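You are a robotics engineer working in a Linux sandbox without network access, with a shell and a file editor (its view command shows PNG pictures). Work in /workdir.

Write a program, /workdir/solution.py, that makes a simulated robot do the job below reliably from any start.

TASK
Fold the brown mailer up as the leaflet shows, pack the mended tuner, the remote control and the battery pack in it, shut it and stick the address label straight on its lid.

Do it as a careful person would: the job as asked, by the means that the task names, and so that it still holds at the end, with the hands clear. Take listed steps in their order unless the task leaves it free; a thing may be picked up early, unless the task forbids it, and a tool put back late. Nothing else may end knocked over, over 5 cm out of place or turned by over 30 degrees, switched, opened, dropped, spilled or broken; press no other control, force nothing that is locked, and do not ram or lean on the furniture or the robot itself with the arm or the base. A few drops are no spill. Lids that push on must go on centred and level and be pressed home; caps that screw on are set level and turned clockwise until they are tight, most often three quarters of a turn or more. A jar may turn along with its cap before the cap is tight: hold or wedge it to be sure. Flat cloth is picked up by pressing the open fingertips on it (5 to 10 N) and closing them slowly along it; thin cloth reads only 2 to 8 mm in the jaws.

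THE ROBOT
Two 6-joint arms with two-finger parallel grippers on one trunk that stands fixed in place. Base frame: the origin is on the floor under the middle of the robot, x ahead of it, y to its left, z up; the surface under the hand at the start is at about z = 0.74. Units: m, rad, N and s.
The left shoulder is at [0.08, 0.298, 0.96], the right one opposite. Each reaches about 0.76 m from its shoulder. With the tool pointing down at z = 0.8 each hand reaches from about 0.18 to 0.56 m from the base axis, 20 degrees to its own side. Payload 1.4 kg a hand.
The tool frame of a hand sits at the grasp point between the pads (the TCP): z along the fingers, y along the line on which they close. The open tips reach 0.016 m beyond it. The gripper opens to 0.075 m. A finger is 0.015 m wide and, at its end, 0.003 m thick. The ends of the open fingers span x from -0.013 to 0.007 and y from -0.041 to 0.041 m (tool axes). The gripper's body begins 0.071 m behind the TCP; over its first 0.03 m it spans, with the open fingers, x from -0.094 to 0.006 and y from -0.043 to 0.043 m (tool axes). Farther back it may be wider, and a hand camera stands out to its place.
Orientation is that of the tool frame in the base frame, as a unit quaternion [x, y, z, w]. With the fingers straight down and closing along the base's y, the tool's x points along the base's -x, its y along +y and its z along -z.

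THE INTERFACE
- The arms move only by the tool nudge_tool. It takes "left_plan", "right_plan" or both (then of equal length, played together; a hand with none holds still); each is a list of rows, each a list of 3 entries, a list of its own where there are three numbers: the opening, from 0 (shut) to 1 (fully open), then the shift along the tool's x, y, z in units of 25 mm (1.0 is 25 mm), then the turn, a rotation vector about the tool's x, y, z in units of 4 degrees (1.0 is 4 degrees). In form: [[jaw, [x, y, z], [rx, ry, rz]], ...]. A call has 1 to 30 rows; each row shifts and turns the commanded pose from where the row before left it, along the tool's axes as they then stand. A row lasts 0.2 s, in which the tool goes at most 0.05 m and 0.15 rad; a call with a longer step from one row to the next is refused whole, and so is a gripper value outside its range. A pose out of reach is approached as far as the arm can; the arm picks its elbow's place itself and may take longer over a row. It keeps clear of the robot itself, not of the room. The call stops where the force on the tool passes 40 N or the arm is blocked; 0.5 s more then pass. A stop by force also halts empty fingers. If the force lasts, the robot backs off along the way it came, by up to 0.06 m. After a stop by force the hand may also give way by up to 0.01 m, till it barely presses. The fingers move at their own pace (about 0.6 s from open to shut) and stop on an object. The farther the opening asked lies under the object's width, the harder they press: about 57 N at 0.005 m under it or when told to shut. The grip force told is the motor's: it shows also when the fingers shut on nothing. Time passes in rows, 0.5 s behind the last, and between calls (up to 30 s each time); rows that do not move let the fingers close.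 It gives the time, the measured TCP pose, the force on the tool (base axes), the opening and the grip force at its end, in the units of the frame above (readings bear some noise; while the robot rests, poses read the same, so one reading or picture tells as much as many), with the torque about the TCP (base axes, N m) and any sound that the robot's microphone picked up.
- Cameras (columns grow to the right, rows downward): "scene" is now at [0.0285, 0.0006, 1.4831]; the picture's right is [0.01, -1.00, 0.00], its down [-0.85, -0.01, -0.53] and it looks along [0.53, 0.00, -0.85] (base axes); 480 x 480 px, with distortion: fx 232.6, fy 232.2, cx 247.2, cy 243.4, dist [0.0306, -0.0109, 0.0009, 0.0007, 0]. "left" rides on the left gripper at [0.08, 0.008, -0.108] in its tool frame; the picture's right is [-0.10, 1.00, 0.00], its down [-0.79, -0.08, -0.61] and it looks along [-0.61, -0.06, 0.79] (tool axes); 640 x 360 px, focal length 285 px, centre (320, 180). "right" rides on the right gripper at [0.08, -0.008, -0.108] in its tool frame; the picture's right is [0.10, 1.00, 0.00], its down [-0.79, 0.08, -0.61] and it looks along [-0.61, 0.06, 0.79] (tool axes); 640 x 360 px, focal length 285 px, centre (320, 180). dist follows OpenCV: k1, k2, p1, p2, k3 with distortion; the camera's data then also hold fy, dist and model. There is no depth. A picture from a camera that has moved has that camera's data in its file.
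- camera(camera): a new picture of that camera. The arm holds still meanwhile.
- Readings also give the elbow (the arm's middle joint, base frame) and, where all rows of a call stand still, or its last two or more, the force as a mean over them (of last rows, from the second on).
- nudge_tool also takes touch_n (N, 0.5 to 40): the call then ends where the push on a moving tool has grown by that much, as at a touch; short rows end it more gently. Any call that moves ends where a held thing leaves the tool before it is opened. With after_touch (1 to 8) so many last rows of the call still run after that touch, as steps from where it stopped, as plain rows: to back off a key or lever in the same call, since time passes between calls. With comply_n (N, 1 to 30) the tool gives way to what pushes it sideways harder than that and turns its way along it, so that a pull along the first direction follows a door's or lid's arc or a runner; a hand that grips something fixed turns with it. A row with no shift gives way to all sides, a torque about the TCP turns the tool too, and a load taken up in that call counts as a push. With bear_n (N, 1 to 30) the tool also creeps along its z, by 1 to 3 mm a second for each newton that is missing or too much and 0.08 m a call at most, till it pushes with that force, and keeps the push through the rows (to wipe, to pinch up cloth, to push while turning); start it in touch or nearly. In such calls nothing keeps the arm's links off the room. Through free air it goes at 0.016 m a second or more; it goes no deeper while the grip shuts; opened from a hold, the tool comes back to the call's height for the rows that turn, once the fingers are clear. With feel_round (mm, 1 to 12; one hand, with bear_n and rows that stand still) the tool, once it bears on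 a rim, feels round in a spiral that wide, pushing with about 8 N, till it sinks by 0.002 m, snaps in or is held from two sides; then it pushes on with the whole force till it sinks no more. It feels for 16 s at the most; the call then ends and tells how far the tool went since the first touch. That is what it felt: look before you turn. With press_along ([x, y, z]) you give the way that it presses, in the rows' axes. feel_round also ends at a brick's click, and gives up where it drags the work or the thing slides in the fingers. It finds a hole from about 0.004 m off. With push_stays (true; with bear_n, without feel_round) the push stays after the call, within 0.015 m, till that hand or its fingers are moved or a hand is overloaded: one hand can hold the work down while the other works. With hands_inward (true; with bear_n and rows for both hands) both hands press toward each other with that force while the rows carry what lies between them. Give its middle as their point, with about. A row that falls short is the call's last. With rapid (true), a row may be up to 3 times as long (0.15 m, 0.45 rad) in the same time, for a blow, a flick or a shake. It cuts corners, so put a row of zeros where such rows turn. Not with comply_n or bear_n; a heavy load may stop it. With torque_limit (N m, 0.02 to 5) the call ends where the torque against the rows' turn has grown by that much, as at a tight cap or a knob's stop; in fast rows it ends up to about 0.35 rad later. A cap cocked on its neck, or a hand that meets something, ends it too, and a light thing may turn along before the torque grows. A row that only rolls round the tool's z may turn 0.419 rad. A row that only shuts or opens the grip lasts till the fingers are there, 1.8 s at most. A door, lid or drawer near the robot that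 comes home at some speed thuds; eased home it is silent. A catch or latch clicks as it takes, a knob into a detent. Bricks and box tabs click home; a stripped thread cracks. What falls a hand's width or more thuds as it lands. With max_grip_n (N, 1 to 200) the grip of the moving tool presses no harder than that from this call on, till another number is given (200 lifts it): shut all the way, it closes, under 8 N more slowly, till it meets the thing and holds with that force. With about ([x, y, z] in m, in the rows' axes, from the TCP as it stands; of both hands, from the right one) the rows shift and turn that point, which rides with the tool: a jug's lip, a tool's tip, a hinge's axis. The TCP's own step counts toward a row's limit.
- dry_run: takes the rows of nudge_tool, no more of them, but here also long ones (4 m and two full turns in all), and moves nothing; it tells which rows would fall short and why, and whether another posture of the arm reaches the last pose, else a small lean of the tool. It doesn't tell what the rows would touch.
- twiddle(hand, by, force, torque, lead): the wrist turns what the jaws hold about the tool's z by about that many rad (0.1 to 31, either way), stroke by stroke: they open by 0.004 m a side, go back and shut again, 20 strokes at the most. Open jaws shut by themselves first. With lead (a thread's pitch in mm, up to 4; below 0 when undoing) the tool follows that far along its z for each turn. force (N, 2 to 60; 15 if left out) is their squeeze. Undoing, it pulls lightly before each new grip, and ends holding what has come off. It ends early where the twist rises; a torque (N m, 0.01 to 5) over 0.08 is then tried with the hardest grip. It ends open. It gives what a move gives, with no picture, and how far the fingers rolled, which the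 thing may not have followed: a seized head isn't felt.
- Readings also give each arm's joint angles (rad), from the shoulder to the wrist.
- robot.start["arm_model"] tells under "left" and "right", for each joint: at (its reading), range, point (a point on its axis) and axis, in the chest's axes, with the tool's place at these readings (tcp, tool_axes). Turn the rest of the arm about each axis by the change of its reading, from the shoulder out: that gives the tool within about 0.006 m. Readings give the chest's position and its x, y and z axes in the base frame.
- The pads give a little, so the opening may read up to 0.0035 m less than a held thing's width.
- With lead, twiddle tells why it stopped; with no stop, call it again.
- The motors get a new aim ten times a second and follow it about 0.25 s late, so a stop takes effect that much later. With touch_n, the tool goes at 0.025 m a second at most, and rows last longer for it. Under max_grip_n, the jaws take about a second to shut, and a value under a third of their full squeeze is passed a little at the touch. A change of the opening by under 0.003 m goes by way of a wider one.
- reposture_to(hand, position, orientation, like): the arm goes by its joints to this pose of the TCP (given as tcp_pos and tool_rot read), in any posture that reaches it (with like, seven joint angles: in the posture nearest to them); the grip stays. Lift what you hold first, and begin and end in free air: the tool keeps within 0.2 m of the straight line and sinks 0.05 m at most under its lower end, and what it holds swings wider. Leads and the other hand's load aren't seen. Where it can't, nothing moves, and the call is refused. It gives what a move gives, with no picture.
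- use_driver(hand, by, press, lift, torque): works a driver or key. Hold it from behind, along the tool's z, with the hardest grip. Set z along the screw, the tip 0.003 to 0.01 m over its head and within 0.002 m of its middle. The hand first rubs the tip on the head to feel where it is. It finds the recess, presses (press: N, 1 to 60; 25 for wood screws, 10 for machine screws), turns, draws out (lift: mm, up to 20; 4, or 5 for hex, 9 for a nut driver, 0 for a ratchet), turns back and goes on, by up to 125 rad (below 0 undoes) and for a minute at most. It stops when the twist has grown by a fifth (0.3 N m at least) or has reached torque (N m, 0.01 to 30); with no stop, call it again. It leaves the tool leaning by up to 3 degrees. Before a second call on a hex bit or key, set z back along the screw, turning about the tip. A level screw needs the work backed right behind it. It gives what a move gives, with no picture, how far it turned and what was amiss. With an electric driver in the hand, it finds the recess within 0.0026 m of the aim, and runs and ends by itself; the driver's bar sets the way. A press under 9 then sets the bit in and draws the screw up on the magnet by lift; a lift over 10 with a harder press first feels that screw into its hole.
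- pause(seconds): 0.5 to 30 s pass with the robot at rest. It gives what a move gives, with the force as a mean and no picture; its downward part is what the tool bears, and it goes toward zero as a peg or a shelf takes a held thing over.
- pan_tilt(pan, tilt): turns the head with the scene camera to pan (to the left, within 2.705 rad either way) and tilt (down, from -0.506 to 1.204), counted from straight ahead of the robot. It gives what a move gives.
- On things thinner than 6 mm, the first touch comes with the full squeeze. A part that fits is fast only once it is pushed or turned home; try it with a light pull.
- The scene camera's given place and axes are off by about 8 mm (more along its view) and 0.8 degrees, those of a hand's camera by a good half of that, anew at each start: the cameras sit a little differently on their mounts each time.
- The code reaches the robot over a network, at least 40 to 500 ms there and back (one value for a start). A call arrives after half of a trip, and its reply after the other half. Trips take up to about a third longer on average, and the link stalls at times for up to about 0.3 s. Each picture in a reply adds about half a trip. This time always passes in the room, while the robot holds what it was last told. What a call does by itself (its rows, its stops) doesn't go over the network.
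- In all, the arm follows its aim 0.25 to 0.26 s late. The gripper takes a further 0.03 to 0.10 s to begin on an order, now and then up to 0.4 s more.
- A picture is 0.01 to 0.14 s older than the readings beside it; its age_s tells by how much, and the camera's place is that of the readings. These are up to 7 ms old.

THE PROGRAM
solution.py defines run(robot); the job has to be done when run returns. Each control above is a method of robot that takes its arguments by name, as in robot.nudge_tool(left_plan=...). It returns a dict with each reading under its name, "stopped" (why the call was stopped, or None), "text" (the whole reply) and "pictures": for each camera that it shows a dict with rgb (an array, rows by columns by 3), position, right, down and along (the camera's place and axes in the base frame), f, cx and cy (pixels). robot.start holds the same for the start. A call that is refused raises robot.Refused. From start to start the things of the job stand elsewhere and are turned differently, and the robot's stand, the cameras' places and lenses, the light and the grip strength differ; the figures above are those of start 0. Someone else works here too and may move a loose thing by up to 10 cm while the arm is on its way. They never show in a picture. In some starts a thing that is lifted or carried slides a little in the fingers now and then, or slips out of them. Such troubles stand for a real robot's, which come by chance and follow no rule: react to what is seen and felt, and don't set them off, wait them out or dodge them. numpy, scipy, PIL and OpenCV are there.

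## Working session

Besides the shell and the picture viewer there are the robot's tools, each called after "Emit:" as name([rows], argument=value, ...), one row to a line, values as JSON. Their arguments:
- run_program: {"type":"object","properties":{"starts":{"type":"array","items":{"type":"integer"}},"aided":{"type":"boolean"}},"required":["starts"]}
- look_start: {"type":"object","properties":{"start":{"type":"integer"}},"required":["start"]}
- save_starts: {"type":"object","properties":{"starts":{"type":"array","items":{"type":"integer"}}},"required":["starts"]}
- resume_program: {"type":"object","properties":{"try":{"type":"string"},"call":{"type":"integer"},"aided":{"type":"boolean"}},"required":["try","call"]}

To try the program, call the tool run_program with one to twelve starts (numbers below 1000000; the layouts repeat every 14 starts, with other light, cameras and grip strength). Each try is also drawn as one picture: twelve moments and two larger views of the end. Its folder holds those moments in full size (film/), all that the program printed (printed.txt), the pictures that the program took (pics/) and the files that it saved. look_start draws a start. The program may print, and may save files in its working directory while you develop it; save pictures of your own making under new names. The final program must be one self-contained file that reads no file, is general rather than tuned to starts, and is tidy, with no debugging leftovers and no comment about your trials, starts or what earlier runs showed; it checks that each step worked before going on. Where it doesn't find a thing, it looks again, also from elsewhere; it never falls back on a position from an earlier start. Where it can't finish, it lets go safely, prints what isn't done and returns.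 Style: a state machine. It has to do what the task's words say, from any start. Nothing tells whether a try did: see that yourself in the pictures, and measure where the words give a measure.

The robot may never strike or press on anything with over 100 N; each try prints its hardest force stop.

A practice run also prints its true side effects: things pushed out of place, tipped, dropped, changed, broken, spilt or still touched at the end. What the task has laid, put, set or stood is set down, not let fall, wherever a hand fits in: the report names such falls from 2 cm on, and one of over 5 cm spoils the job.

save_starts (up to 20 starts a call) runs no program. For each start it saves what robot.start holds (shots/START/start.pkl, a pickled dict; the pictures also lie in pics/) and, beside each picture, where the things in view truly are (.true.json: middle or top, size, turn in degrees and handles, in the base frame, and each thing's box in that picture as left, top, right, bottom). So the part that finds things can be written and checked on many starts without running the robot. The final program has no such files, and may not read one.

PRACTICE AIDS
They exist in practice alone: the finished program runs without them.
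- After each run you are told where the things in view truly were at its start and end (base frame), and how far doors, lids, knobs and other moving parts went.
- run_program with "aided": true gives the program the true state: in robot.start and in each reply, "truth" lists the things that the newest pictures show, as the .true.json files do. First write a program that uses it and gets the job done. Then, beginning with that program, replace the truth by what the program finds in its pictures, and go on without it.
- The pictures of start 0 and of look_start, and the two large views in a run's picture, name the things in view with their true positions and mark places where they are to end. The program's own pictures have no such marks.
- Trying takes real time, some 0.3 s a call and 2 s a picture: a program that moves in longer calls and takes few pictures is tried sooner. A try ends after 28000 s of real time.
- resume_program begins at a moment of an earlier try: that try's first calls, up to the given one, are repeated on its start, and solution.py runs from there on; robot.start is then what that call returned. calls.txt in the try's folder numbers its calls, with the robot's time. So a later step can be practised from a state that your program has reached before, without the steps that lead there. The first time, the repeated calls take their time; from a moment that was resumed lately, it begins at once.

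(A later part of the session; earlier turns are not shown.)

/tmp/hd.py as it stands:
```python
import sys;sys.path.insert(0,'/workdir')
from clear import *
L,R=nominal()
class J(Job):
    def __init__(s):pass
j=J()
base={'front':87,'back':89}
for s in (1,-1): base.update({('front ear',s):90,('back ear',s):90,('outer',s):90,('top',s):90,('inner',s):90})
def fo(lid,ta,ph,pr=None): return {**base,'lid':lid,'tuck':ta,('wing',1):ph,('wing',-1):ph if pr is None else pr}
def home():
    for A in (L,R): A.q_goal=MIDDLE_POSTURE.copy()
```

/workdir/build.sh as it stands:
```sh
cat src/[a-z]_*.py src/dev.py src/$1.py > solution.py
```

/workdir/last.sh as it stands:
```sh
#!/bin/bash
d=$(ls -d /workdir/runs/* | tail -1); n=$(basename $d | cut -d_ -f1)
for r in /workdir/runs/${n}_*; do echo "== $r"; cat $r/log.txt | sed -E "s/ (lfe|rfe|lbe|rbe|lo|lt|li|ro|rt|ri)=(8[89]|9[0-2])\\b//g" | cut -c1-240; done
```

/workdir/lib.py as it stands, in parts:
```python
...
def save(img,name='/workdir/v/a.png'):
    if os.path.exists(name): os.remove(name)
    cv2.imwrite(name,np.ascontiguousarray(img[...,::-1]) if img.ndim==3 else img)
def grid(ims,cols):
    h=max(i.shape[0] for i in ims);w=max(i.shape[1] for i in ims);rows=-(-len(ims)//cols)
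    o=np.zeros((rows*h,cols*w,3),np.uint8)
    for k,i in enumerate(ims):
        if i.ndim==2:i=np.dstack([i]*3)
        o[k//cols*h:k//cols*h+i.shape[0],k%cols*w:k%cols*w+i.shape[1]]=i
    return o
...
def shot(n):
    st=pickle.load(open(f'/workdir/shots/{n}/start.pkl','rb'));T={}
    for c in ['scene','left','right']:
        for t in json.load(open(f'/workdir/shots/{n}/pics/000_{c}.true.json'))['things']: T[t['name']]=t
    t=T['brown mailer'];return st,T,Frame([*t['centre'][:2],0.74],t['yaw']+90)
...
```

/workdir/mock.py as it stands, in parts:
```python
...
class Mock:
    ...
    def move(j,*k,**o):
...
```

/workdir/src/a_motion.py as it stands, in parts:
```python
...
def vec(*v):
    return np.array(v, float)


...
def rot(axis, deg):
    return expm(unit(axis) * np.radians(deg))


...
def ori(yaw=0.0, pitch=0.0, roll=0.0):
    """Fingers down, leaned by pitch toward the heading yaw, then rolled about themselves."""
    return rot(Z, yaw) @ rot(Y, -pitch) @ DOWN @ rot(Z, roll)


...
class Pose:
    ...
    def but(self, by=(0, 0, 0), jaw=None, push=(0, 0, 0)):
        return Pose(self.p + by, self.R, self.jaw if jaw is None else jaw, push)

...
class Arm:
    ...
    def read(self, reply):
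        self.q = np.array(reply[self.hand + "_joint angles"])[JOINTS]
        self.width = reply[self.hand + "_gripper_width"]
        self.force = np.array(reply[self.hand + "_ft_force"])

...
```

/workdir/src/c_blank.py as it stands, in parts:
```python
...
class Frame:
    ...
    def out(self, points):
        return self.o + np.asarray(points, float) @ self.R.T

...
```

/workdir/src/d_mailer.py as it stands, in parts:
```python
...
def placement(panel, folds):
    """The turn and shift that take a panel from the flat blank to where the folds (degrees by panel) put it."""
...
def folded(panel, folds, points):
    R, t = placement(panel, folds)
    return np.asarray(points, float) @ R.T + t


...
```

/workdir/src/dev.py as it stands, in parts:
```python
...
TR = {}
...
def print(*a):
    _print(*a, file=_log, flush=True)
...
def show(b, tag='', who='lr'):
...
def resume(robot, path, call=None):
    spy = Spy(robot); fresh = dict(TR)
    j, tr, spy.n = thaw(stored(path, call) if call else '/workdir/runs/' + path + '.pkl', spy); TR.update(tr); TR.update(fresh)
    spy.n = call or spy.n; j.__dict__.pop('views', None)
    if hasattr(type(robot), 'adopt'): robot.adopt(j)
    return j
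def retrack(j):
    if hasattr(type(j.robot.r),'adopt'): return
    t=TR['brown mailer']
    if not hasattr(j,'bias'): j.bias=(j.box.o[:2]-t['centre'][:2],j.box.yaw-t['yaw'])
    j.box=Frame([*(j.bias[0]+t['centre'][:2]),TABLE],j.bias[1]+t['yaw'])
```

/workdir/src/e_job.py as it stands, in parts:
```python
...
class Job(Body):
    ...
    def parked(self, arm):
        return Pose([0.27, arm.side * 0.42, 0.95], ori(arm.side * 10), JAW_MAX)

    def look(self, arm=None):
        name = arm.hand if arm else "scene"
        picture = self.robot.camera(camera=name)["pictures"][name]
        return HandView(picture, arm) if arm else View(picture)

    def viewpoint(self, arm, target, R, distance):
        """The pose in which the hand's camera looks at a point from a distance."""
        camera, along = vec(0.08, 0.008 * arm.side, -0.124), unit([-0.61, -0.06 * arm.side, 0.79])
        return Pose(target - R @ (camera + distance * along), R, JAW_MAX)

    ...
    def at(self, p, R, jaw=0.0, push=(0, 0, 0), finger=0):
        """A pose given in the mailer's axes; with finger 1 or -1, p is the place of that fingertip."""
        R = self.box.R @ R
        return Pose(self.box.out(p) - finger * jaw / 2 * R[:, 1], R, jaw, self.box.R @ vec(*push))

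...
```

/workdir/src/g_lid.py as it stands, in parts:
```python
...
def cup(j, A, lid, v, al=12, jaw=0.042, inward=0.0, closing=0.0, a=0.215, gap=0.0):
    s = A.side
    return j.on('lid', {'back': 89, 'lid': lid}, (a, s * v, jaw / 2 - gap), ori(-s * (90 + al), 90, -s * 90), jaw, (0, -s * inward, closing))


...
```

```bash
cd /workdir; bash last.sh
```

```text
== /workdir/runs/064_start12
#273 594s pinch 0.0022 0.0022: box(443,2,742) y0 t0 Lid=2 T=-1 lt=82 li=97 lw=1 B~86 | l(71,126,139)e(-0,0,-4)r(0,0,0)F(-1,1,-0) r(70,-125,138)e(-1,1,-5)r(-0,0,0)F(1,-0,-0)
#275 602s twisted: box(444,2,742) y0 t0 Lid=7 T=-2 lt=82 li=97 lw=125 rw=19 B~88 | l(39,73,142)e(2,0,-1)r(-0,-0,0)F(-3,5,3) r(53,-124,136)e(-1,-0,-7)r(-0,1,-0)F(4,-0,-1)
#277 611s twisted: box(443,2,741) y0 t0 Lid=7 T=-1 lt=82 li=97 lw=67 rw=124 B~88 | l(36,105,139)e(1,-1,-3)r(-0,-0,-0)F(5,-3,1) r(35,-72,137)e(-2,1,-6)r(0,1,-0)F(-3,-5,0)
   !! miss right 0.0025 [-0.1147  0.796   1.426   1.1997  0.1627 -1.9595]
#281 621s off: box(444,1,741) y0 t0 Lid=3 T=-1 lt=82 lw=62 rw=61 B~87 | l(71,117,253)e(-1,0,-6)r(1,1,-0)F(-7,-2,-3) r(46,-168,145)e(-3,1,-6)r(-1,2,-1)F(-3,1,0)
#283 625s pinch 0.0022: box(443,1,742) y0 t0 Lid=6 T=-2 lt=82 lw=62 rw=61 B~87 | l(71,64,224)e(3,0,-6)r(0,0,0)F(9,1,2) r(46,-168,145)e(-2,1,-6)r(-1,2,-1)F(-2,2,2)
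#285 631s tuck: box(442,2,741) y-1 t0 Lid=10 T=82 lt=82 li=97 rw=61 | l(35,65,199)e(-2,1,-2)r(-0,0,-0)F(0,1,5) r(47,-169,145)e(-2,0,-5)r(-1,2,-1)F(-2,2,0)
#289 639s off: box(440,2,741) y0 t0 Lid=4 lt=82 li=97 lw=62 rw=61 B~87 | l(42,169,144)e(-2,-0,-6)r(1,1,-0)F(-6,-3,0) r(51,-170,145)e(-1,1,-6)r(-1,2,-1)F(-1,1,2)
#292 644s cups: box(442,1,742) y0 t0 T=38 lt=82 li=97 lw=98 rw=100 B~84 | l(52,90,142)e(11,20,-4)r(1,-0,3)F(4,11,-0) r(52,-89,141)e(11,-19,-5)r(-1,0,-3)F(4,-11,-0)
#293 646s lid20: box(440,1,741) y0 t0 Lid=12 lt=82 li=97 lw=99 rw=103 | l(36,90,137)e(12,20,-6)r(1,0,4)F(6,10,-1) r(35,-89,135)e(12,-19,-8)r(-1,0,-4)F(2,-9,-2)
#294 648s lid38: box(440,1,741) y0 t0 Lid=16 lt=82 li=97 lw=102 rw=111 | l(22,90,128)e(17,20,2)r(1,-2,4)F(2,11,5) r(21,-89,125)e(16,-19,-2)r(-1,-1,-4)F(0,-11,6)
#295 650s lid55: box(438,0,741) y0 t0 lt=82 li=97 lw=91 rw=100 B~91 | l(-15,67,98)e(-8,-3,-9)r(0,2,-1)F(-1,3,4) r(-15,-67,101)e(-7,3,-6)r(0,1,1)F(1,-3,5)
   !! miss right 0.0036 [-0.0795  0.5364  2.4785 -0.6551  0.1349 -1.7651]
#297 652s free: box(438,0,741) y0 t0 Lid=2 lt=82 li=97 lw=60 rw=60 B~92 | l(-7,150,104)e(1,0,-2)r(0,0,-0)F(1,0,-2) r(-7,-148,105)e(0,2,-2)r(-2,0,-1)F(-1,2,-3)
```

```bash
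cd /workdir; ls runs/064_start12/pics runs/064_start12/film; cat > crop.py <<'E'
"""crop.py run [n] : the last n scene pictures of a run, cut around the middle and enlarged"""
import sys,glob;from lib import *
d=sorted(glob.glob(f'/workdir/runs/{sys.argv[1]}*'))[0];n=int(sys.argv[2]) if len(sys.argv)>2 else 6
F=sorted(glob.glob(d+'/pics/*.png'))[-n:];ims=[]
for f in F:
    im=cv2.imread(f)[...,::-1]
    ims.append(cv2.resize(im[150:290,160:340],None,fx=2.6,fy=2.6,interpolation=cv2.INTER_CUBIC) if 'scene' in f else cv2.resize(im[::-1,::-1],(468,263)))
save(grid(ims,3))
E
python3 crop.py 064 6
```

```text
runs/064_start12/film:
00_512s.png
01_540s.png
02_569s.png
03_585s.png
04_616s.png
05_621s.png
06_621s.png
07_631s.png
08_639s.png
09_644s.png
10_653s.png
11_653s.png

runs/064_start12/pics:
337_scene.json
337_scene.png
349_scene.json
349_scene.png
353_scene.json
353_scene.png
357_scene.json
357_scene.png
360_scene.json
360_scene.png
365_scene.json
365_scene.png
```

View /workdir/v/a.png

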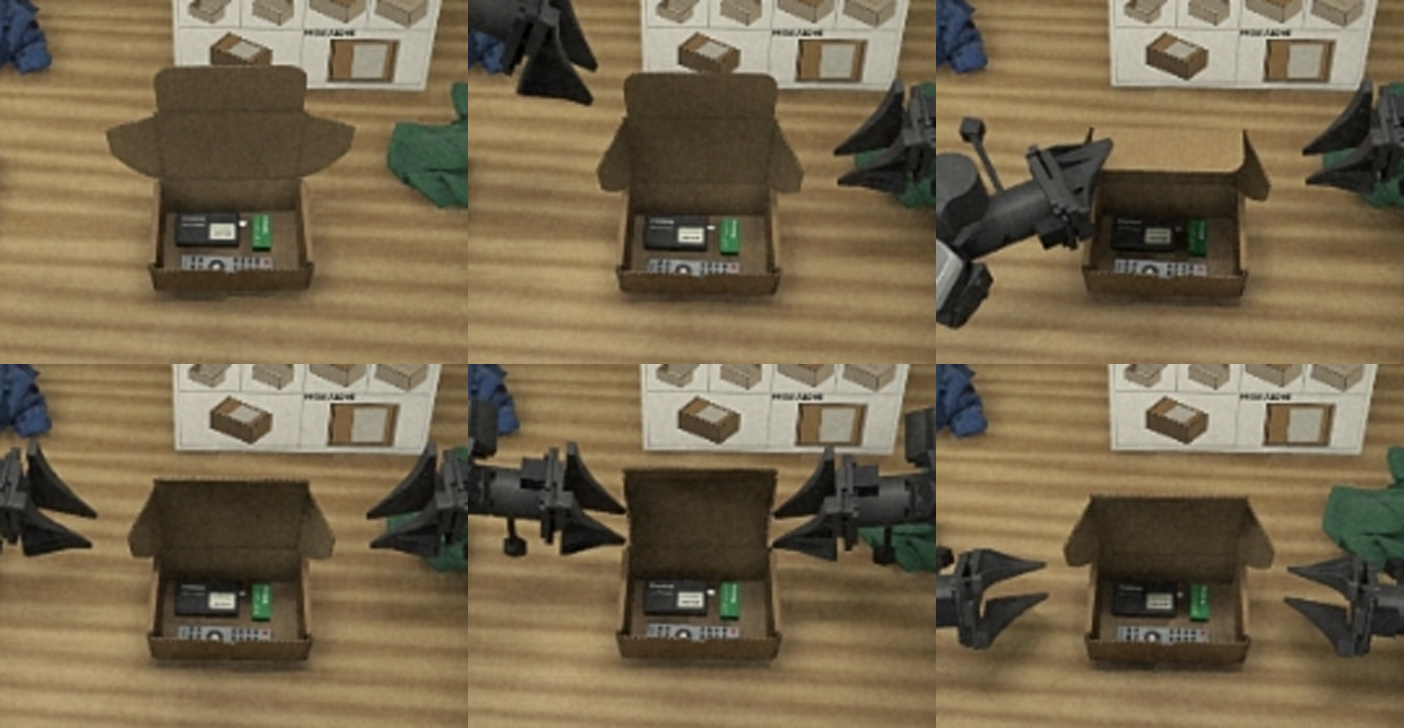

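```bash
cd /workdir; cat > src/exp42.py <<'E'
def run(robot):
    j=resume(robot,'064_start12',289)
    L,R=j.left,j.right;retrack(j);LR=(L,R)
    C=lambda lid,v,front,gap,**k:{A:cup(j,A,lid,v,al=16,jaw=front+gap,gap=gap,a=0.212,**k) for A in LR}
    j.move(C(0,0.13,0.036,0.03))
    j.move(C(0,0.1,0.038,0.03,inward=1),C(0,0.082,0.038,0.02,inward=2),C(3,0.07,0.036,0.002,inward=3),speed=0.04);j.look();show(j,'cups');retrack(j)
    for lid in (20,38,55):
        j.move(C(lid,0.07,0.036,0.0,inward=3,closing=1.4),speed=0.04);show(j,f'lid{lid}')
    j.look()
    j.move(C(55,0.1,0.036,0),C(55,0.15,0.036,0),speed=0.05);j.look();show(j,'free')
E
bash build.sh exp42; python3 mock.py 12
```

```text
time 14 calls 6
```

Emit:
resume_program(try="064_start12", call=289, aided=true)

```text
start 12: the program ran to its end; ended at 653 s after 9 calls; force stops 0; side effects: none; picture: runs/065_start12/film.png
truly, at the start (base frame, m): brown mailer middle [0.362, -0.005, 0.741], turned -93.0 degrees; mended tuner middle [0.496, 0.295, 0.749], turned -1.0 degrees; brown mailer inside top [0.366, -0.006, 0.743], turned -93.0 degrees; remote control middle [0.332, 0.303, 0.748], turned -89.0 degrees; battery pack middle [0.663, 0.245, 0.748], turned -66.0 degrees; address label middle [0.358, -0.433, 0.815], turned -68.0 degrees; brown mailer left inner wall middle [0.374, 0.213, 0.741], turned to 0.0 degrees (shut 90.0, open 0.0); brown mailer left wall top middle [0.372, 0.174, 0.741], turned to 0.0 degrees (shut 90.0, open 0.0); brown mailer right outer wall middle [0.354, -0.145, 0.741], turned to 0.0 degrees (shut 90.0, open 0.0); brown mailer right front ear middle [0.256, -0.129, 0.741], turned to -0.0 degrees (shut 90.0, open 0.0); brown mailer left outer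 wall middle [0.37, 0.134, 0.741], turned to 0.0 degrees (shut 90.0, open 0.0); brown mailer right wall top middle [0.352, -0.185, 0.741], turned to 0.0 degrees (shut 90.0, open 0.0); brown mailer front wall middle [0.262, 0.0, 0.741], turned to 0.0 degrees (shut 90.0, open 0.0); brown mailer left front ear middle [0.27, 0.129, 0.741], turned to -0.0 degrees (shut 90.0, open 0.0); brown mailer right inner wall middle [0.35, -0.224, 0.741], turned to 0.0 degrees (shut 90.0, open 0.0); brown mailer right back ear middle [0.454, -0.14, 0.741], turned to 0.0 degrees (shut 90.0, open 0.0)
truly, at the end (base frame, m): brown mailer middle [0.416, 0.005, 0.741], turned -92.0 degrees; mended tuner middle [0.443, 0.032, 0.752], turned -93.0 degrees; brown mailer inside top [0.42, 0.005, 0.743], turned -92.0 degrees; remote control middle [0.376, 0.012, 0.751], turned 177.0 degrees; battery pack middle [0.435, -0.04, 0.751], turned 176.0 degrees; address label middle [0.358, -0.433, 0.815], turned -68.0 degrees; brown mailer left lid wing middle [0.43, 0.099, 0.859], turned to 85.3 degrees (shut 90.0, open 0.0); brown mailer right lid wing middle [0.424, -0.09, 0.859], turned to 84.6 degrees (shut 90.0, open 0.0); brown mailer right wall top middle [0.413, -0.095, 0.815], turned to 88.4 degrees (shut 90.0, open 0.0); brown mailer left wall top middle [0.419, 0.105, 0.815], turned to 82.0 degrees (shut 90.0, open 0.0); brown mailer right outer wall middle [0.413, -0.099, 0.778], turned to 89.6 degrees (shut 90.0, open 0.0); brown mailer left outer wall middle [0.419, 0.108, 0.778], turned to 89.7 degrees (shut 90.0, open 0.0); brown mailer right inner wall middle [0.413, -0.092, 0.779], turned to 91.0 degrees (shut 90.0, open 0.0); brown mailer left inner wall middle [0.419, 0.101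, 0.779], turned to 97.3 degrees (shut 90.0, open 0.0); brown mailer left front ear middle [0.38, 0.106, 0.779], turned to 89.5 degrees (shut 90.0, open 0.0); brown mailer right front ear middle [0.375, -0.094, 0.779], turned to 89.6 degrees (shut 90.0, open 0.0)
truly, parts that move: brown mailer left inner wall turns from 90 (shut) to 0 (open) degrees: 0 at the start, 0 to 97.3 on the way, 97.3 at the end; brown mailer left wall top turns from 90 (shut) to 0 (open) degrees: 0 at the start, 0 to 82.1 on the way, 82 at the end; brown mailer right outer wall turns from 90 (shut) to 0 (open) degrees: 0 at the start, 0 to 89.6 on the way, 89.6 at the end; brown mailer right front ear turns from 90 (shut) to 0 (open) degrees: -0 at the start, -0 to 89.7 on the way, 89.6 at the end; brown mailer left outer wall turns from 90 (shut) to 0 (open) degrees: 0 at the start, 0 to 89.7 on the way, 89.7 at the end; brown mailer right wall top turns from 90 (shut) to 0 (open) degrees: 0 at the start, 0 to 88.6 on the way, 88.4 at the end; brown mailer front wall turns from 90 (shut) to 0 (open) degrees: 0 at the start, 0 to 84.3 on the way, 84.3 at the end; brown mailer left front ear turns from 90 (shut) to 0 (open) degrees: -0 at the start, -0 to 89.5 on the way, 89.5 at the end
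```

```bash
cd /workdir; bash last.sh
```

```text
== /workdir/runs/065_start12
#292 644s cups: box(432,4,741) y-1 t0 Lid=6 T=38 lt=82 li=97 lw=128 rw=124 B~87 | l(46,69,146)e(-1,-1,-3)r(-1,0,-0)F(5,4,-2) r(46,-68,145)e(-1,2,-4)r(0,0,0)F(5,-4,-2)
#293 646s lid20: box(417,5,741) y-1 t0 Lid=14 T=38 lt=82 li=97 lw=131 rw=128 | l(15,65,139)e(-10,-5,-1)r(-1,1,-2)F(3,2,-0) r(16,-66,138)e(-9,4,-2)r(1,1,1)F(4,-3,-0)
#294 648s lid38: box(417,5,741) y-1 t0 Lid=33 lt=82 li=97 lw=132 rw=130 | l(-3,64,122)e(-11,-6,-2)r(-1,1,-2)F(1,1,3) r(-3,-65,122)e(-10,5,-3)r(1,1,2)F(2,-3,3)
#295 650s lid55: box(417,5,741) y-1 t0 lt=82 li=97 lw=132 rw=130 | l(-16,64,103)e(-12,-6,-3)r(-1,1,-3)F(1,2,4) r(-14,-65,103)e(-9,5,-3)r(1,1,2)F(2,-1,3)
#298 653s free: box(416,5,741) y-2 t0 lt=82 li=97 lw=85 rw=85 | l(-4,151,104)e(0,1,-1)r(0,0,0)F(0,0,-2) r(-3,-150,105)e(1,-0,-0)r(-0,-0,0)F(-0,2,-2)
```

```bash
cd /workdir; python3 crop.py 065 3; cat > src/exp43.py <<'E'
def run(robot):
    j=resume(robot,'065_start12',298)
    L,R=j.left,j.right;retrack(j);LR=(L,R)
    def O(lid,ta,r,b,gap=0.0,push=(0,0,0),jaw=None):
        f={'back':89,'lid':lid,'tuck':ta}
        P,Q=folded('tuck',f,(0.262+r,0.01,-0.001-gap)),folded('lid',f,(0.262-b,0.01,-0.002-gap));d=Q-P
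        return j.at((P+Q)/2,rot(Y,-np.degrees(np.arctan2(d[2],d[0])))@ori(-90,30),np.linalg.norm(d) if jaw is None else jaw,push)
    j.move({L:j.at((0,0.17,0.2),ori(-90,50),0.05),R:j.at((0,-0.2,0.2),ori(70,50),0.05)},{L:j.at((0.02,0.1,0.26),ori(-90,35),0.06)},{L:O(25,38,0.025,0.04,0.015)},speed=0.15);j.look(R);show(j,'over')
    j.move({L:O(25,38,0.025,0.04)},{L:O(42,38,0.035,0.03,push=(0,0,-1))},{L:O(55,45,0.04,0.03,push=(0,0,-2))},speed=0.05);j.look();show(j,'55');retrack(j)
    for k in ((55,70,0.04,0.03,0,(1,0,-2.5)),(55,95,0.04,0.032,0,(1.5,0,-2.5)),(55,120,0.036,0.035,0,(0,0,-2.5)),(68,115,0.036,0.035,0,(0,0,-3))):
        j.move({L:O(*k)},speed=0.04,max_grip_n=30);j.look(R);show(j,f'{k[:2]} {L.width}','l')
    j.move({L:O(68,100,0.03,0.035,0,(0,0,-3),0.062)},rest=3,max_grip_n=200);j.look();show(j,'open','l')
    j.move({L:L.goal.but(0.05*Z)});j.look();show(j,'off','l')
E
bash build.sh exp43; python3 mock.py 12
```

```text
time 22 calls 8
#300 6s over <- miss left 0.0516 [ 0.3783  1.0019  0.6932  1.4359  0.6825
#302 10s 55 <- miss left 0.0502 [ 0.5717  0.6327  1.3526  1.0356  1.0694
```

View /workdir/v/a.png

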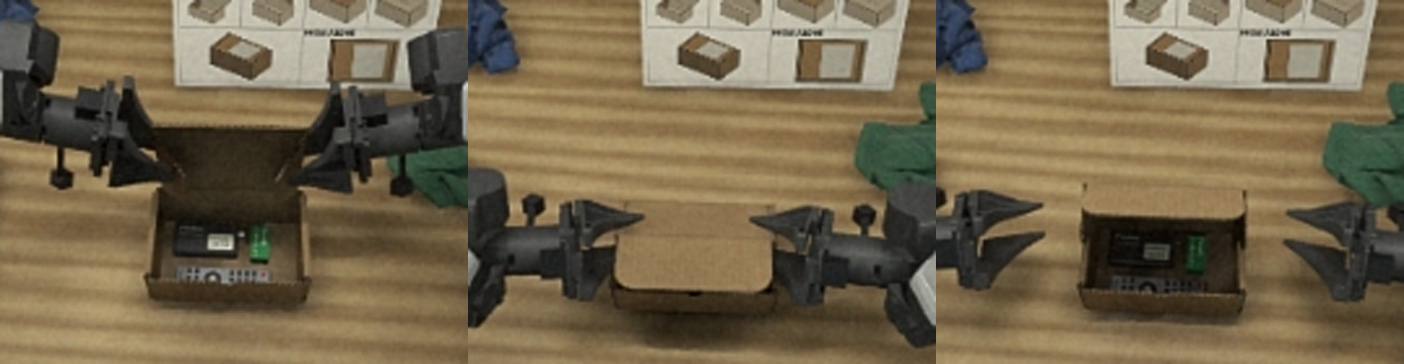

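Emit:
resume_program(try="065_start12", call=298, aided=true)

```text
start 12: the program ran to its end; ended at 675 s after 16 calls; force stops 0; side effects: parcel flap is still touched; picture: runs/066_start12/film.png
truly, at the start (base frame, m): brown mailer middle [0.362, -0.005, 0.741], turned -93.0 degrees; mended tuner middle [0.496, 0.295, 0.749], turned -1.0 degrees; brown mailer inside top [0.366, -0.006, 0.743], turned -93.0 degrees; remote control middle [0.332, 0.303, 0.748], turned -89.0 degrees; battery pack middle [0.663, 0.245, 0.748], turned -66.0 degrees; address label middle [0.358, -0.433, 0.815], turned -68.0 degrees; brown mailer left inner wall middle [0.374, 0.213, 0.741], turned to 0.0 degrees (shut 90.0, open 0.0); brown mailer left wall top middle [0.372, 0.174, 0.741], turned to 0.0 degrees (shut 90.0, open 0.0); brown mailer right outer wall middle [0.354, -0.145, 0.741], turned to 0.0 degrees (shut 90.0, open 0.0); brown mailer right front ear middle [0.256, -0.129, 0.741], turned to -0.0 degrees (shut 90.0, open 0.0); brown mailer left outer wall middle [0.37, 0.134, 0.741], turned to 0.0 degrees (shut 90.0, open 0.0); brown mailer right wall top middle [0.352, -0.185, 0.741], turned to 0.0 degrees (shut 90.0, open 0.0); brown mailer front wall middle [0.262, 0.0, 0.741], turned to 0.0 degrees (shut 90.0, open 0.0); brown mailer left front ear middle [0.27, 0.129, 0.741], turned to -0.0 degrees (shut 90.0, open 0.0); brown mailer right inner wall middle [0.35, -0.224, 0.741], turned to 0.0 degrees (shut 90.0, open 0.0); brown mailer right back ear middle [0.454, -0.14, 0.741], turned to 0.0 degrees (shut 90.0, open 0.0)
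truly, at the end (base frame, m): remote control middle [0.398, 0.012, 0.751], turned 175.0 degrees; address label middle [0.358, -0.433, 0.815], turned -68.0 degrees; brown mailer tuck flap middle [0.364, 0.009, 0.876], turned to 41.5 degrees (shut 90.0, open 0.0); brown mailer lid middle [0.449, 0.001, 0.848], turned to 56.5 degrees (shut 90.0, open 0.0); brown mailer front wall middle [0.372, 0.008, 0.778], turned to 84.3 degrees (shut 90.0, open 0.0); brown mailer left lid wing middle [0.443, 0.095, 0.825], turned to 88.6 degrees (shut 90.0, open 0.0); brown mailer left wall top middle [0.448, 0.102, 0.815], turned to 82.0 degrees (shut 90.0, open 0.0); brown mailer right lid wing middle [0.426, -0.09, 0.825], turned to 88.6 degrees (shut 90.0, open 0.0); brown mailer left front ear middle [0.41, 0.105, 0.779], turned to 89.5 degrees (shut 90.0, open 0.0); brown mailer right wall top middle [0.43, -0.098, 0.815], turned to 88.4 degrees (shut 90.0, open 0.0); brown mailer left inner wall middle [0.448, 0.098, 0.779], turned to 97.3 degrees (shut 90.0, open 0.0); brown mailer left outer wall middle [0.449, 0.105, 0.778], turned to 89.7 degrees (shut 90.0, open 0.0); brown mailer right front ear middle [0.392, -0.094, 0.779], turned to 89.6 degrees (shut 90.0, open 0.0); brown mailer right inner wall middle [0.431, -0.094, 0.779], turned to 91.0 degrees (shut 90.0, open 0.0); brown mailer back wall middle [0.502, -0.003, 0.778], turned to 91.0 degrees (shut 90.0, open 0.0); brown mailer right outer wall middle [0.43, -0.101, 0.778], turned to 89.6 degrees (shut 90.0, open 0.0)
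truly, parts that move: brown mailer left inner wall turns from 90 (shut) to 0 (open) degrees: 0 at the start, 0 to 97.3 on the way, 97.3 at the end; brown mailer left wall top turns from 90 (shut) to 0 (open) degrees: 0 at the start, 0 to 82.1 on the way, 82 at the end; brown mailer right outer wall turns from 90 (shut) to 0 (open) degrees: 0 at the start, 0 to 89.6 on the way, 89.6 at the end; brown mailer right front ear turns from 90 (shut) to 0 (open) degrees: -0 at the start, -0 to 89.7 on the way, 89.6 at the end; brown mailer left outer wall turns from 90 (shut) to 0 (open) degrees: 0 at the start, 0 to 89.7 on the way, 89.7 at the end; brown mailer right wall top turns from 90 (shut) to 0 (open) degrees: 0 at the start, 0 to 88.6 on the way, 88.4 at the end; brown mailer front wall turns from 90 (shut) to 0 (open) degrees: 0 at the start, 0 to 84.3 on the way, 84.3 at the end; brown mailer left front ear turns from 90 (shut) to 0 (open) degrees: -0 at the start, -0 to 89.5 on the way, 89.5 at the end
```

```bash
cd /workdir; bash last.sh
```

```text
== /workdir/runs/066_start12
   !! miss left 0.0496 [ 0.3944  0.9572  0.7719  1.4359  0.6944 -0.6977]
#300 659s over: box(416,4,741) y-2 t0 F=84 B=91 Lid=27 T=42 lt=82 li=97 lw=86 rw=86 | l(10,11,180)e(-15,1,-8)r(-5,-15,21)F(-8,3,-2) r(-1,-200,198)e(-1,-0,-2)r(-0,0,0)F(-4,1,-1)
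   !! miss left 0.0481 [ 0.5884  0.5799  1.4376  1.0038  1.0693 -0.8847]
#302 663s 55: box(416,4,741) y-2 t0 F=84 B=91 Lid=56 T=46 lt=82 li=97 lw=89 rw=89 | l(-41,11,135)e(2,1,-4)r(0,0,0)F(6,-3,1) r(-1,-199,198)e(-1,1,-2)r(-0,0,0)F(-4,-1,-2)
#304 665s (55, 70) 0.0609: box(419,4,741) y-2 t0 F=84 B=91 Lid=60 T=54 lt=82 li=97 lw=89 rw=89 | l(-43,13,125)e(-4,3,-6)r(0,1,0)F(3,-2,1)
#306 667s (55, 95) 0.0535: box(433,3,741) y-4 t0 F=84 B=91 Lid=65 T=58 lt=82 li=97 lw=89 rw=89 | l(-37,14,118)e(-4,4,-6)r(1,1,0)F(3,-3,1)
#308 669s (55, 120) 0.0407: box(433,3,741) y-4 t0 F=84 B=91 Lid=70 T=56 lt=82 li=97 lw=89 rw=89 | l(-38,15,108)e(-15,5,-14)r(1,4,-0)F(2,-2,1)
#310 671s (68, 115) 0.0438: box(433,3,741) y-4 t0 F=84 B=91 Lid=82 T=51 lt=82 lw=89 rw=89 | l(-46,16,83)e(-13,6,-18)r(2,3,-0)F(1,-1,2)
#312 673s open: box(433,3,741) y-4 t0 F=84 B=91 Lid=78 T=42 lt=82 lw=89 rw=89 | l(-49,17,91)e(-12,7,-13)r(2,3,-0)F(-4,2,1)
#314 675s off: box(433,3,741) y-4 t0 F=84 B=91 Lid=56 T=42 lt=82 lw=89 rw=89 | l(-40,10,151)e(-3,0,-3)r(0,1,-0)F(-1,-0,-3)
```

```bash
cd /workdir
cat > src/exp44.py <<'E'
def run(robot):
    j=resume(robot,'065_start12',295)
    L,R=j.left,j.right;j.look();retrack(j);LR=(L,R)
    C=lambda A,lid,v,front,gap,**k:cup(j,A,lid,v,al=16,jaw=front+gap,gap=gap,a=0.212,**k)
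    def O(lid,ta,r,b,gap=0.0,load=0.0,down=0.0,jaw=None,gap2=0.0):
        f={'back':90,'lid':lid,'tuck':ta}
        P,Q=folded('tuck',f,(0.262+r,-0.02,-0.001-gap)),folded('lid',f,(0.262-b,-0.02,-0.002-gap-gap2));d=Q-P
        F=load*0.2/r*placement('tuck',f)[0][:,2]
        return {L:j.at((P+Q)/2,rot(Y,-np.degrees(np.arctan2(d[2],d[0])))@ori(-90,35),np.linalg.norm(d) if jaw is None else jaw,F-down*Z),
                R:C(R,lid,0.066,0.004,-0.004).but(push=-j.box.R@F*(1,1,0.6)-1.5*Z)}
    j.move({A:C(A,50,0.068,0.034,0,inward=3,closing=1.4) for A in LR},speed=0.04)
    j.move({R:C(R,50,0.066,0.004,-0.004,inward=3,closing=1.4)},speed=0.02,rest=4,max_grip_n=60);j.look();show(j,f'sandwich {R.width}');retrack(j)
    j.move({L:C(L,50,0.1,0.036,0),R:O(50,0,1,1)[R]},{L:C(L,50,0.15,0.036,0)},speed=0.05);j.look();show(j,'free');retrack(j)
    j.move({L:j.at((-0.02,0.15,0.18),ori(-90,60),0.06)},O(50,38,0.048,0.015,0.02),speed=0.15);j.look(L);show(j,'over')
    j.move(O(50,38,0.048,0.015,gap2=0.008),speed=0.05)
    for k in ((50,60,0.048,0.02,0,0.5),(50,80,0.046,0.025,0,0.9),(52,100,0.042,0.032,0,1),(55,120,0.038,0.035,0,0.4),(68,112,0.038,0.035,0,0,2)):
        j.move(O(*k,gap2=0.008*(k[1]<90)),speed=0.04);j.look(L);show(j,f'{k[:2]} {L.width}')
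    j.move({R:C(R,68,0.068,0.016,0)},rest=3);j.move({R:C(R,68,0.13,0.016,0)},speed=0.06);j.look(L);show(j,'R out');retrack(j)
    j.move({L:O(69,96,0.03,0.035,0,0,3,0.058)[L]},rest=3,max_grip_n=200);j.look(L);show(j,'open','l')
    def top(lid,down): return j.at(folded('lid',{'back':90,'lid':lid},(0.227,0,-0.003)),ori(-90,35),0.06,(0,0,-down),1)
    for lid,d in ((80,3),(90,4),(90,9)):
        j.move({L:top(lid,d)},speed=0.03);j.look(L);show(j,f'press {lid}','l')
    j.move({L:top(90,0)},{L:top(90,0).but(0.07*Z)},speed=0.04);j.look(L);j.look();show(j,'off','l')
E
bash build.sh exp44; python3 mock.py 12; python3 -c "
from lib import *
print(ori(-90,35))"
```

```text
time 39 calls 17
#314 22s (68, 112) 0.045896515 <- miss right 0.0057 [ 0.2425  0.7072  2.5847 -1.4359  0.471
#317 26s R out <- miss right 0.0062 [ 0.2363  0.7172  2.5875 -1.4359  0.464; miss right 0.0057 [ 0.0145  0.7338  2.6345 -1.4359  0.260
[[-0.      1.      0.    ]
 [ 0.8192  0.     -0.5736]
 [-0.5736  0.     -0.8192]]
```

Emit:
resume_program(try="065_start12", call=295, aided=true)

```text
start 12: the program ran to its end; ended at 690 s after 33 calls; force stops 0; side effects: none; picture: runs/067_start12/film.png
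truly, at the start (base frame, m): brown mailer middle [0.362, -0.005, 0.741], turned -93.0 degrees; mended tuner middle [0.496, 0.295, 0.749], turned -1.0 degrees; brown mailer inside top [0.366, -0.006, 0.743], turned -93.0 degrees; remote control middle [0.332, 0.303, 0.748], turned -89.0 degrees; battery pack middle [0.663, 0.245, 0.748], turned -66.0 degrees; address label middle [0.358, -0.433, 0.815], turned -68.0 degrees; brown mailer left inner wall middle [0.374, 0.213, 0.741], turned to 0.0 degrees (shut 90.0, open 0.0); brown mailer left wall top middle [0.372, 0.174, 0.741], turned to 0.0 degrees (shut 90.0, open 0.0); brown mailer right outer wall middle [0.354, -0.145, 0.741], turned to 0.0 degrees (shut 90.0, open 0.0); brown mailer right front ear middle [0.256, -0.129, 0.741], turned to -0.0 degrees (shut 90.0, open 0.0); brown mailer left outer wall middle [0.37, 0.134, 0.741], turned to 0.0 degrees (shut 90.0, open 0.0); brown mailer right wall top middle [0.352, -0.185, 0.741], turned to 0.0 degrees (shut 90.0, open 0.0); brown mailer front wall middle [0.262, 0.0, 0.741], turned to 0.0 degrees (shut 90.0, open 0.0); brown mailer left front ear middle [0.27, 0.129, 0.741], turned to -0.0 degrees (shut 90.0, open 0.0); brown mailer right inner wall middle [0.35, -0.224, 0.741], turned to 0.0 degrees (shut 90.0, open 0.0); brown mailer right back ear middle [0.454, -0.14, 0.741], turned to 0.0 degrees (shut 90.0, open 0.0)
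truly, at the end (base frame, m): brown mailer middle [0.397, 0.001, 0.741], turned -99.0 degrees; address label middle [0.358, -0.433, 0.815], turned -68.0 degrees; brown mailer right wall top middle [0.381, -0.098, 0.815], turned to 88.4 degrees (shut 90.0, open 0.0); brown mailer right outer wall middle [0.381, -0.102, 0.778], turned to 89.6 degrees (shut 90.0, open 0.0); brown mailer right lid wing middle [0.381, -0.084, 0.794], turned to 103.1 degrees (shut 90.0, open 0.0); brown mailer right inner wall middle [0.382, -0.095, 0.779], turned to 91.0 degrees (shut 90.0, open 0.0); brown mailer right front ear middle [0.343, -0.092, 0.779], turned to 89.7 degrees (shut 90.0, open 0.0); brown mailer lid middle [0.398, 0.0, 0.82], turned to 83.7 degrees (shut 90.0, open 0.0); brown mailer tuck flap middle [0.336, 0.011, 0.793], turned to 94.1 degrees (shut 90.0, open 0.0); brown mailer front wall middle [0.331, 0.012, 0.778], turned to 84.3 degrees (shut 90.0, open 0.0); brown mailer left wall top middle [0.414, 0.099, 0.815], turned to 82.0 degrees (shut 90.0, open 0.0); brown mailer left inner wall middle [0.413, 0.096, 0.779], turned to 97.3 degrees (shut 90.0, open 0.0); brown mailer back wall middle [0.46, -0.01, 0.778], turned to 91.0 degrees (shut 90.0, open 0.0); label feeder middle [0.388, -0.421, 0.777], turned -68.0 degrees; green t-shirt middle [0.629, -0.455, 0.762], its own corners (two of the hem, then the upper outer ends) [[0.696, -0.396, 0.746], [0.612, -0.477, 0.742], [0.584, -0.29, 0.741], [0.75, -0.364, 0.741]], the middle of its top edge [0.65, -0.323, 0.748], 22% lying open
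truly, parts that move: brown mailer left inner wall turns from 90 (shut) to 0 (open) degrees: 0 at the start, 0 to 97.3 on the way, 97.3 at the end; brown mailer left wall top turns from 90 (shut) to 0 (open) degrees: 0 at the start, 0 to 82.1 on the way, 82 at the end; brown mailer right outer wall turns from 90 (shut) to 0 (open) degrees: 0 at the start, 0 to 89.6 on the way, 89.6 at the end; brown mailer right front ear turns from 90 (shut) to 0 (open) degrees: -0 at the start, -0 to 89.7 on the way, 89.7 at the end; brown mailer left outer wall turns from 90 (shut) to 0 (open) degrees: 0 at the start, 0 to 89.7 on the way, 89.7 at the end; brown mailer right wall top turns from 90 (shut) to 0 (open) degrees: 0 at the start, 0 to 88.6 on the way, 88.4 at the end; brown mailer front wall turns from 90 (shut) to 0 (open) degrees: 0 at the start, 0 to 84.3 on the way, 84.3 at the end; brown mailer left front ear turns from 90 (shut) to 0 (open) degrees: -0 at the start, -0 to 89.5 on the way, 89.5 at the end
```

```bash
cd /workdir; bash last.sh; python3 crop.py 067 12
```

```text
== /workdir/runs/067_start12
#299 654s sandwich 0.0059: box(403,8,741) y-1 t0 Lid=47 lt=82 li=97 lw=135 rw=172 | l(-12,65,108)e(-11,-3,-4)r(-0,2,-1)F(2,2,-2) r(0,-62,119)e(-7,4,-3)r(0,2,2)F(-2,-5,-1)
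#301 657s free: box(398,6,741) y-4 t0 Lid=47 lt=82 li=97 lw=88 rw=172 | l(-3,151,110)e(-1,1,-2)r(1,1,-0)F(-1,-3,-3) r(6,-67,118)e(-1,-1,-4)r(-0,1,-0)F(3,0,-2)
#303 661s over: box(398,1,742) y-8 t0 F=84 B=91 Lid=48 T=38 lt=82 li=97 rw=172 | l(-45,-20,167)e(-4,-0,-5)r(0,1,-0)F(-4,2,-1) r(9,-70,118)e(1,-4,-4)r(-1,1,-1)F(3,-0,-2)
#306 665s (50, 60) 0.0689: box(398,1,742) y-8 t0 F=84 B=91 Lid=48 T=67 lt=82 li=97 rw=172 | l(-40,-19,146)e(3,1,0)r(-0,0,0)F(4,-2,3) r(9,-70,119)e(2,-4,-3)r(-1,0,-1)F(3,-1,-3)
#308 667s (50, 80) 0.0671: box(397,1,741) y-8 t0 F=84 B=91 Lid=48 T=86 lt=82 li=97 rw=172 | l(-34,-19,138)e(3,1,0)r(-0,-0,0)F(2,-1,3) r(8,-70,117)e(0,-4,-5)r(-1,1,-1)F(3,-0,-4)
#310 668s (52, 100) 0.0532: box(398,1,741) y-8 t0 F=84 B=91 Lid=51 T=106 lt=82 rw=172 | l(-26,-19,126)e(5,1,0)r(-0,-0,1)F(-4,0,5) r(4,-69,115)e(-2,-3,-5)r(-1,-0,-1)F(5,-3,3)
#312 670s (55, 120) 0.042: box(397,2,741) y-8 t0 F=84 B=91 Lid=53 T=121 lt=82 rw=172 | l(-25,-21,121)e(-0,-1,2)r(-0,0,0)F(1,-2,1) r(3,-69,113)e(-1,-3,-4)r(-1,0,-0)F(4,-2,4)
   !! miss right 0.0122 [ 0.3104  0.6069  2.7381 -1.4359  0.574  -1.4658]
#314 672s (68, 112) 0.0488: box(399,1,742) y-7 t0 F=84 B=91 Lid=64 T=116 lt=82 rw=172 | l(-33,-22,100)e(2,-2,2)r(-1,-1,-0)F(1,-1,4) r(-0,-70,101)e(4,-4,-1)r(-6,2,2)F(0,-1,4)
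   !! miss right 0.0129 [ 0.3033  0.6181  2.7405 -1.4359  0.5642 -1.4781]
   !! miss right 0.0124 [ 0.0429  0.6452  2.8058 -1.4359  0.3189 -1.6167]
#317 677s R out: box(399,-1,741) y-9 t0 F=84 B=91 Lid=69 T=111 lt=82 li=97 rw=103 | l(-37,-21,96)e(-1,-1,-2)r(0,-0,-0)F(0,-2,2) r(-13,-131,87)e(-7,-1,-12)r(-4,5,3)F(1,1,3)
#319 679s open: box(399,-1,741) y-9 t0 F=84 B=91 Lid=70 T=100 lt=82 li=97 rw=103 | l(-42,-17,96)e(-2,3,-5)r(1,1,-0)F(-3,2,2)
#321 682s press 80: box(398,0,741) y-9 t0 F=84 B=91 Lid=77 T=98 lt=82 li=97 rw=103 | l(-48,-8,96)e(5,-8,1)r(-1,-2,-1)F(-3,-0,2)
#323 683s press 90: box(398,0,741) y-9 t0 F=84 B=91 Lid=84 T=94 lt=82 li=97 rw=103 | l(-50,-6,87)e(5,-6,7)r(-1,-1,-1)F(-1,1,11)
#325 685s press 90: box(398,0,741) y-9 t0 F=84 B=91 Lid=84 T=94 lt=82 li=97 rw=103 | l(-50,-5,85)e(5,-5,5)r(-1,-2,-1)F(-2,2,16)
#328 689s off: box(397,1,741) y-9 t0 F=84 B=91 Lid=84 T=94 lt=82 li=97 rw=103 | l(-60,-0,148)e(-5,-0,-2)r(-0,1,-0)F(-0,-0,-2)
```

View /workdir/v/a.png

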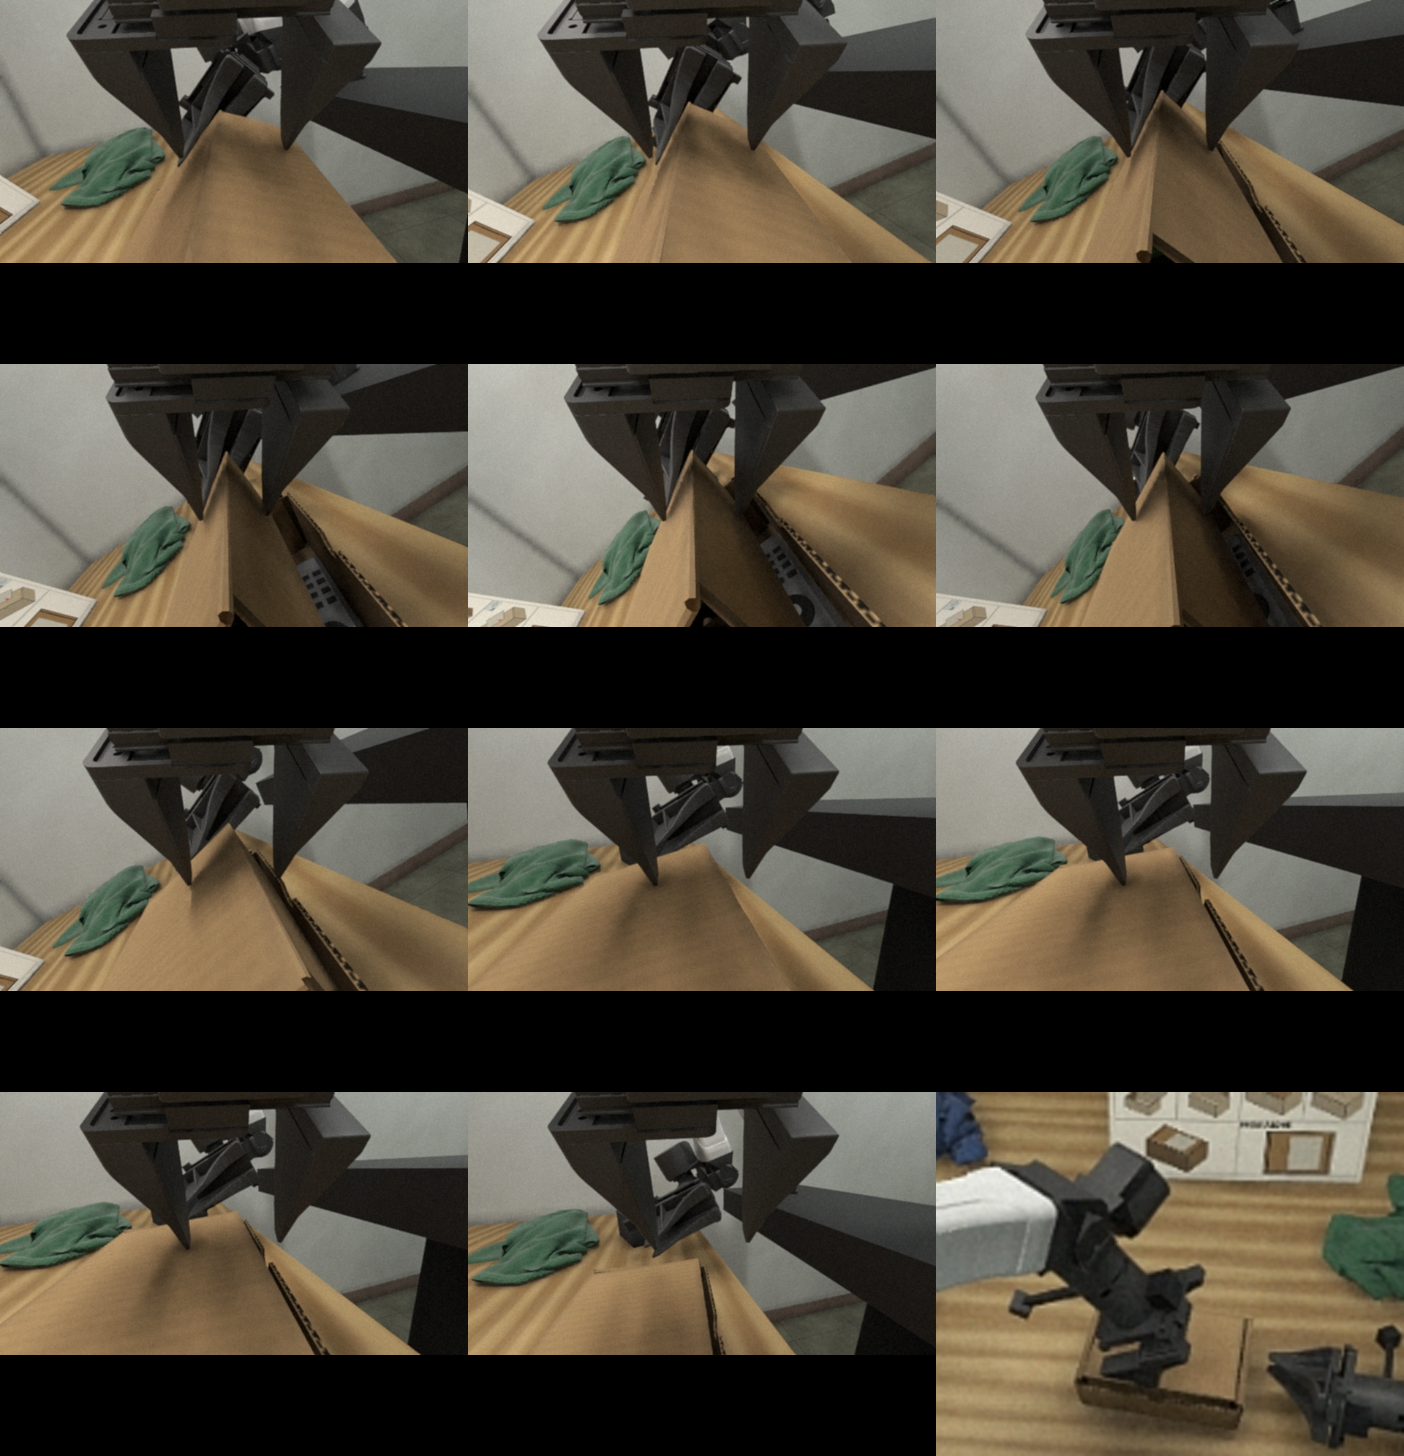

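```bash
cd /workdir
cat > src/exp45.py <<'E'
def run(robot):
    j=resume(robot,'067_start12',328)
    L,R=j.left,j.right;retrack(j);LR=(L,R)
    j.move({L:j.at((0,0.2,0.18),ori(-60,20),0.075),R:j.at((0,-0.2,0.18),ori(60,40),0.075)},{A:j.parked(A) for A in LR},speed=0.2);j.look()
    t=TR['address label'];print(t,TR['label feeder']);F=Frame(t['centre'],t['yaw']+90)
    for h,p,d in ((0,-10,0.18),(0,30,0.19),(50,50,0.2)):
        j.move({R:j.viewpoint(R,F.out([-0.02,0,0]),F.R@ori(h,p),d).but(0.02*Z)},speed=0.15);j.look(R)
E
bash build.sh exp45; python3 mock.py 12; cat > /tmp/c1.py <<'E'
exec(open('/tmp/hd.py').read())
for n in range(14):
    st,T,B=shot(n);t=T['address label'];F=Frame(t['centre'],t['yaw']+90)
    print(n,np.round(t['centre'],2),F.yaw,'radial',np.degrees(np.arctan2(F.o[1]+.3,F.o[0]-.06)).round(),'edge r',np.linalg.norm((F.out([-0.04,0,0])-vec(.06,-.3,0))[:2]).round(3))
E
python3 /tmp/c1.py
```

```text
time 17 calls 5
{'name' <- rbody:3; miss right 0.0064 [-0.2852 -0.1319  2.0264  1.049   1.330
end <- rbody:-4; rbody:1; miss right 0.0307 [-0.8702  0.5631  1.7456  1.1267  0.874; room 10 f- feeder r 7/11
0 [ 0.39 -0.34  0.82] -2.0 radial -7.0 edge r 0.297
1 [ 0.32 -0.3   0.82] -31.0 radial -1.0 edge r 0.227
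2 [ 0.37 -0.36  0.82] -8.0 radial -12.0 edge r 0.275
3 [ 0.33 -0.46  0.82] -18.0 radial -30.0 edge r 0.271
4 [ 0.33 -0.4   0.82] -18.0 radial -21.0 edge r 0.249
5 [ 0.34 -0.38  0.82] -3.0 radial -17.0 edge r 0.258
6 [ 0.34 -0.32  0.82] -14.0 radial -5.0 edge r 0.24
7 [ 0.28 -0.46  0.82] -10.0 radial -36.0 edge r 0.241
8 [ 0.26 -0.47  0.82] 0.0 radial -40.0 edge r 0.239
9 [ 0.32 -0.22  0.82] -22.0 radial 17.0 edge r 0.238
10 [ 0.3  -0.36  0.82] -12.0 radial -14.0 edge r 0.204
11 [ 0.38 -0.36  0.82] -8.0 radial -11.0 edge r 0.284
12 [ 0.36 -0.43  0.82] 22.0 radial -24.0 edge r 0.3
13 [ 0.25 -0.36  0.82] -23.0 radial -18.0 edge r 0.163
```

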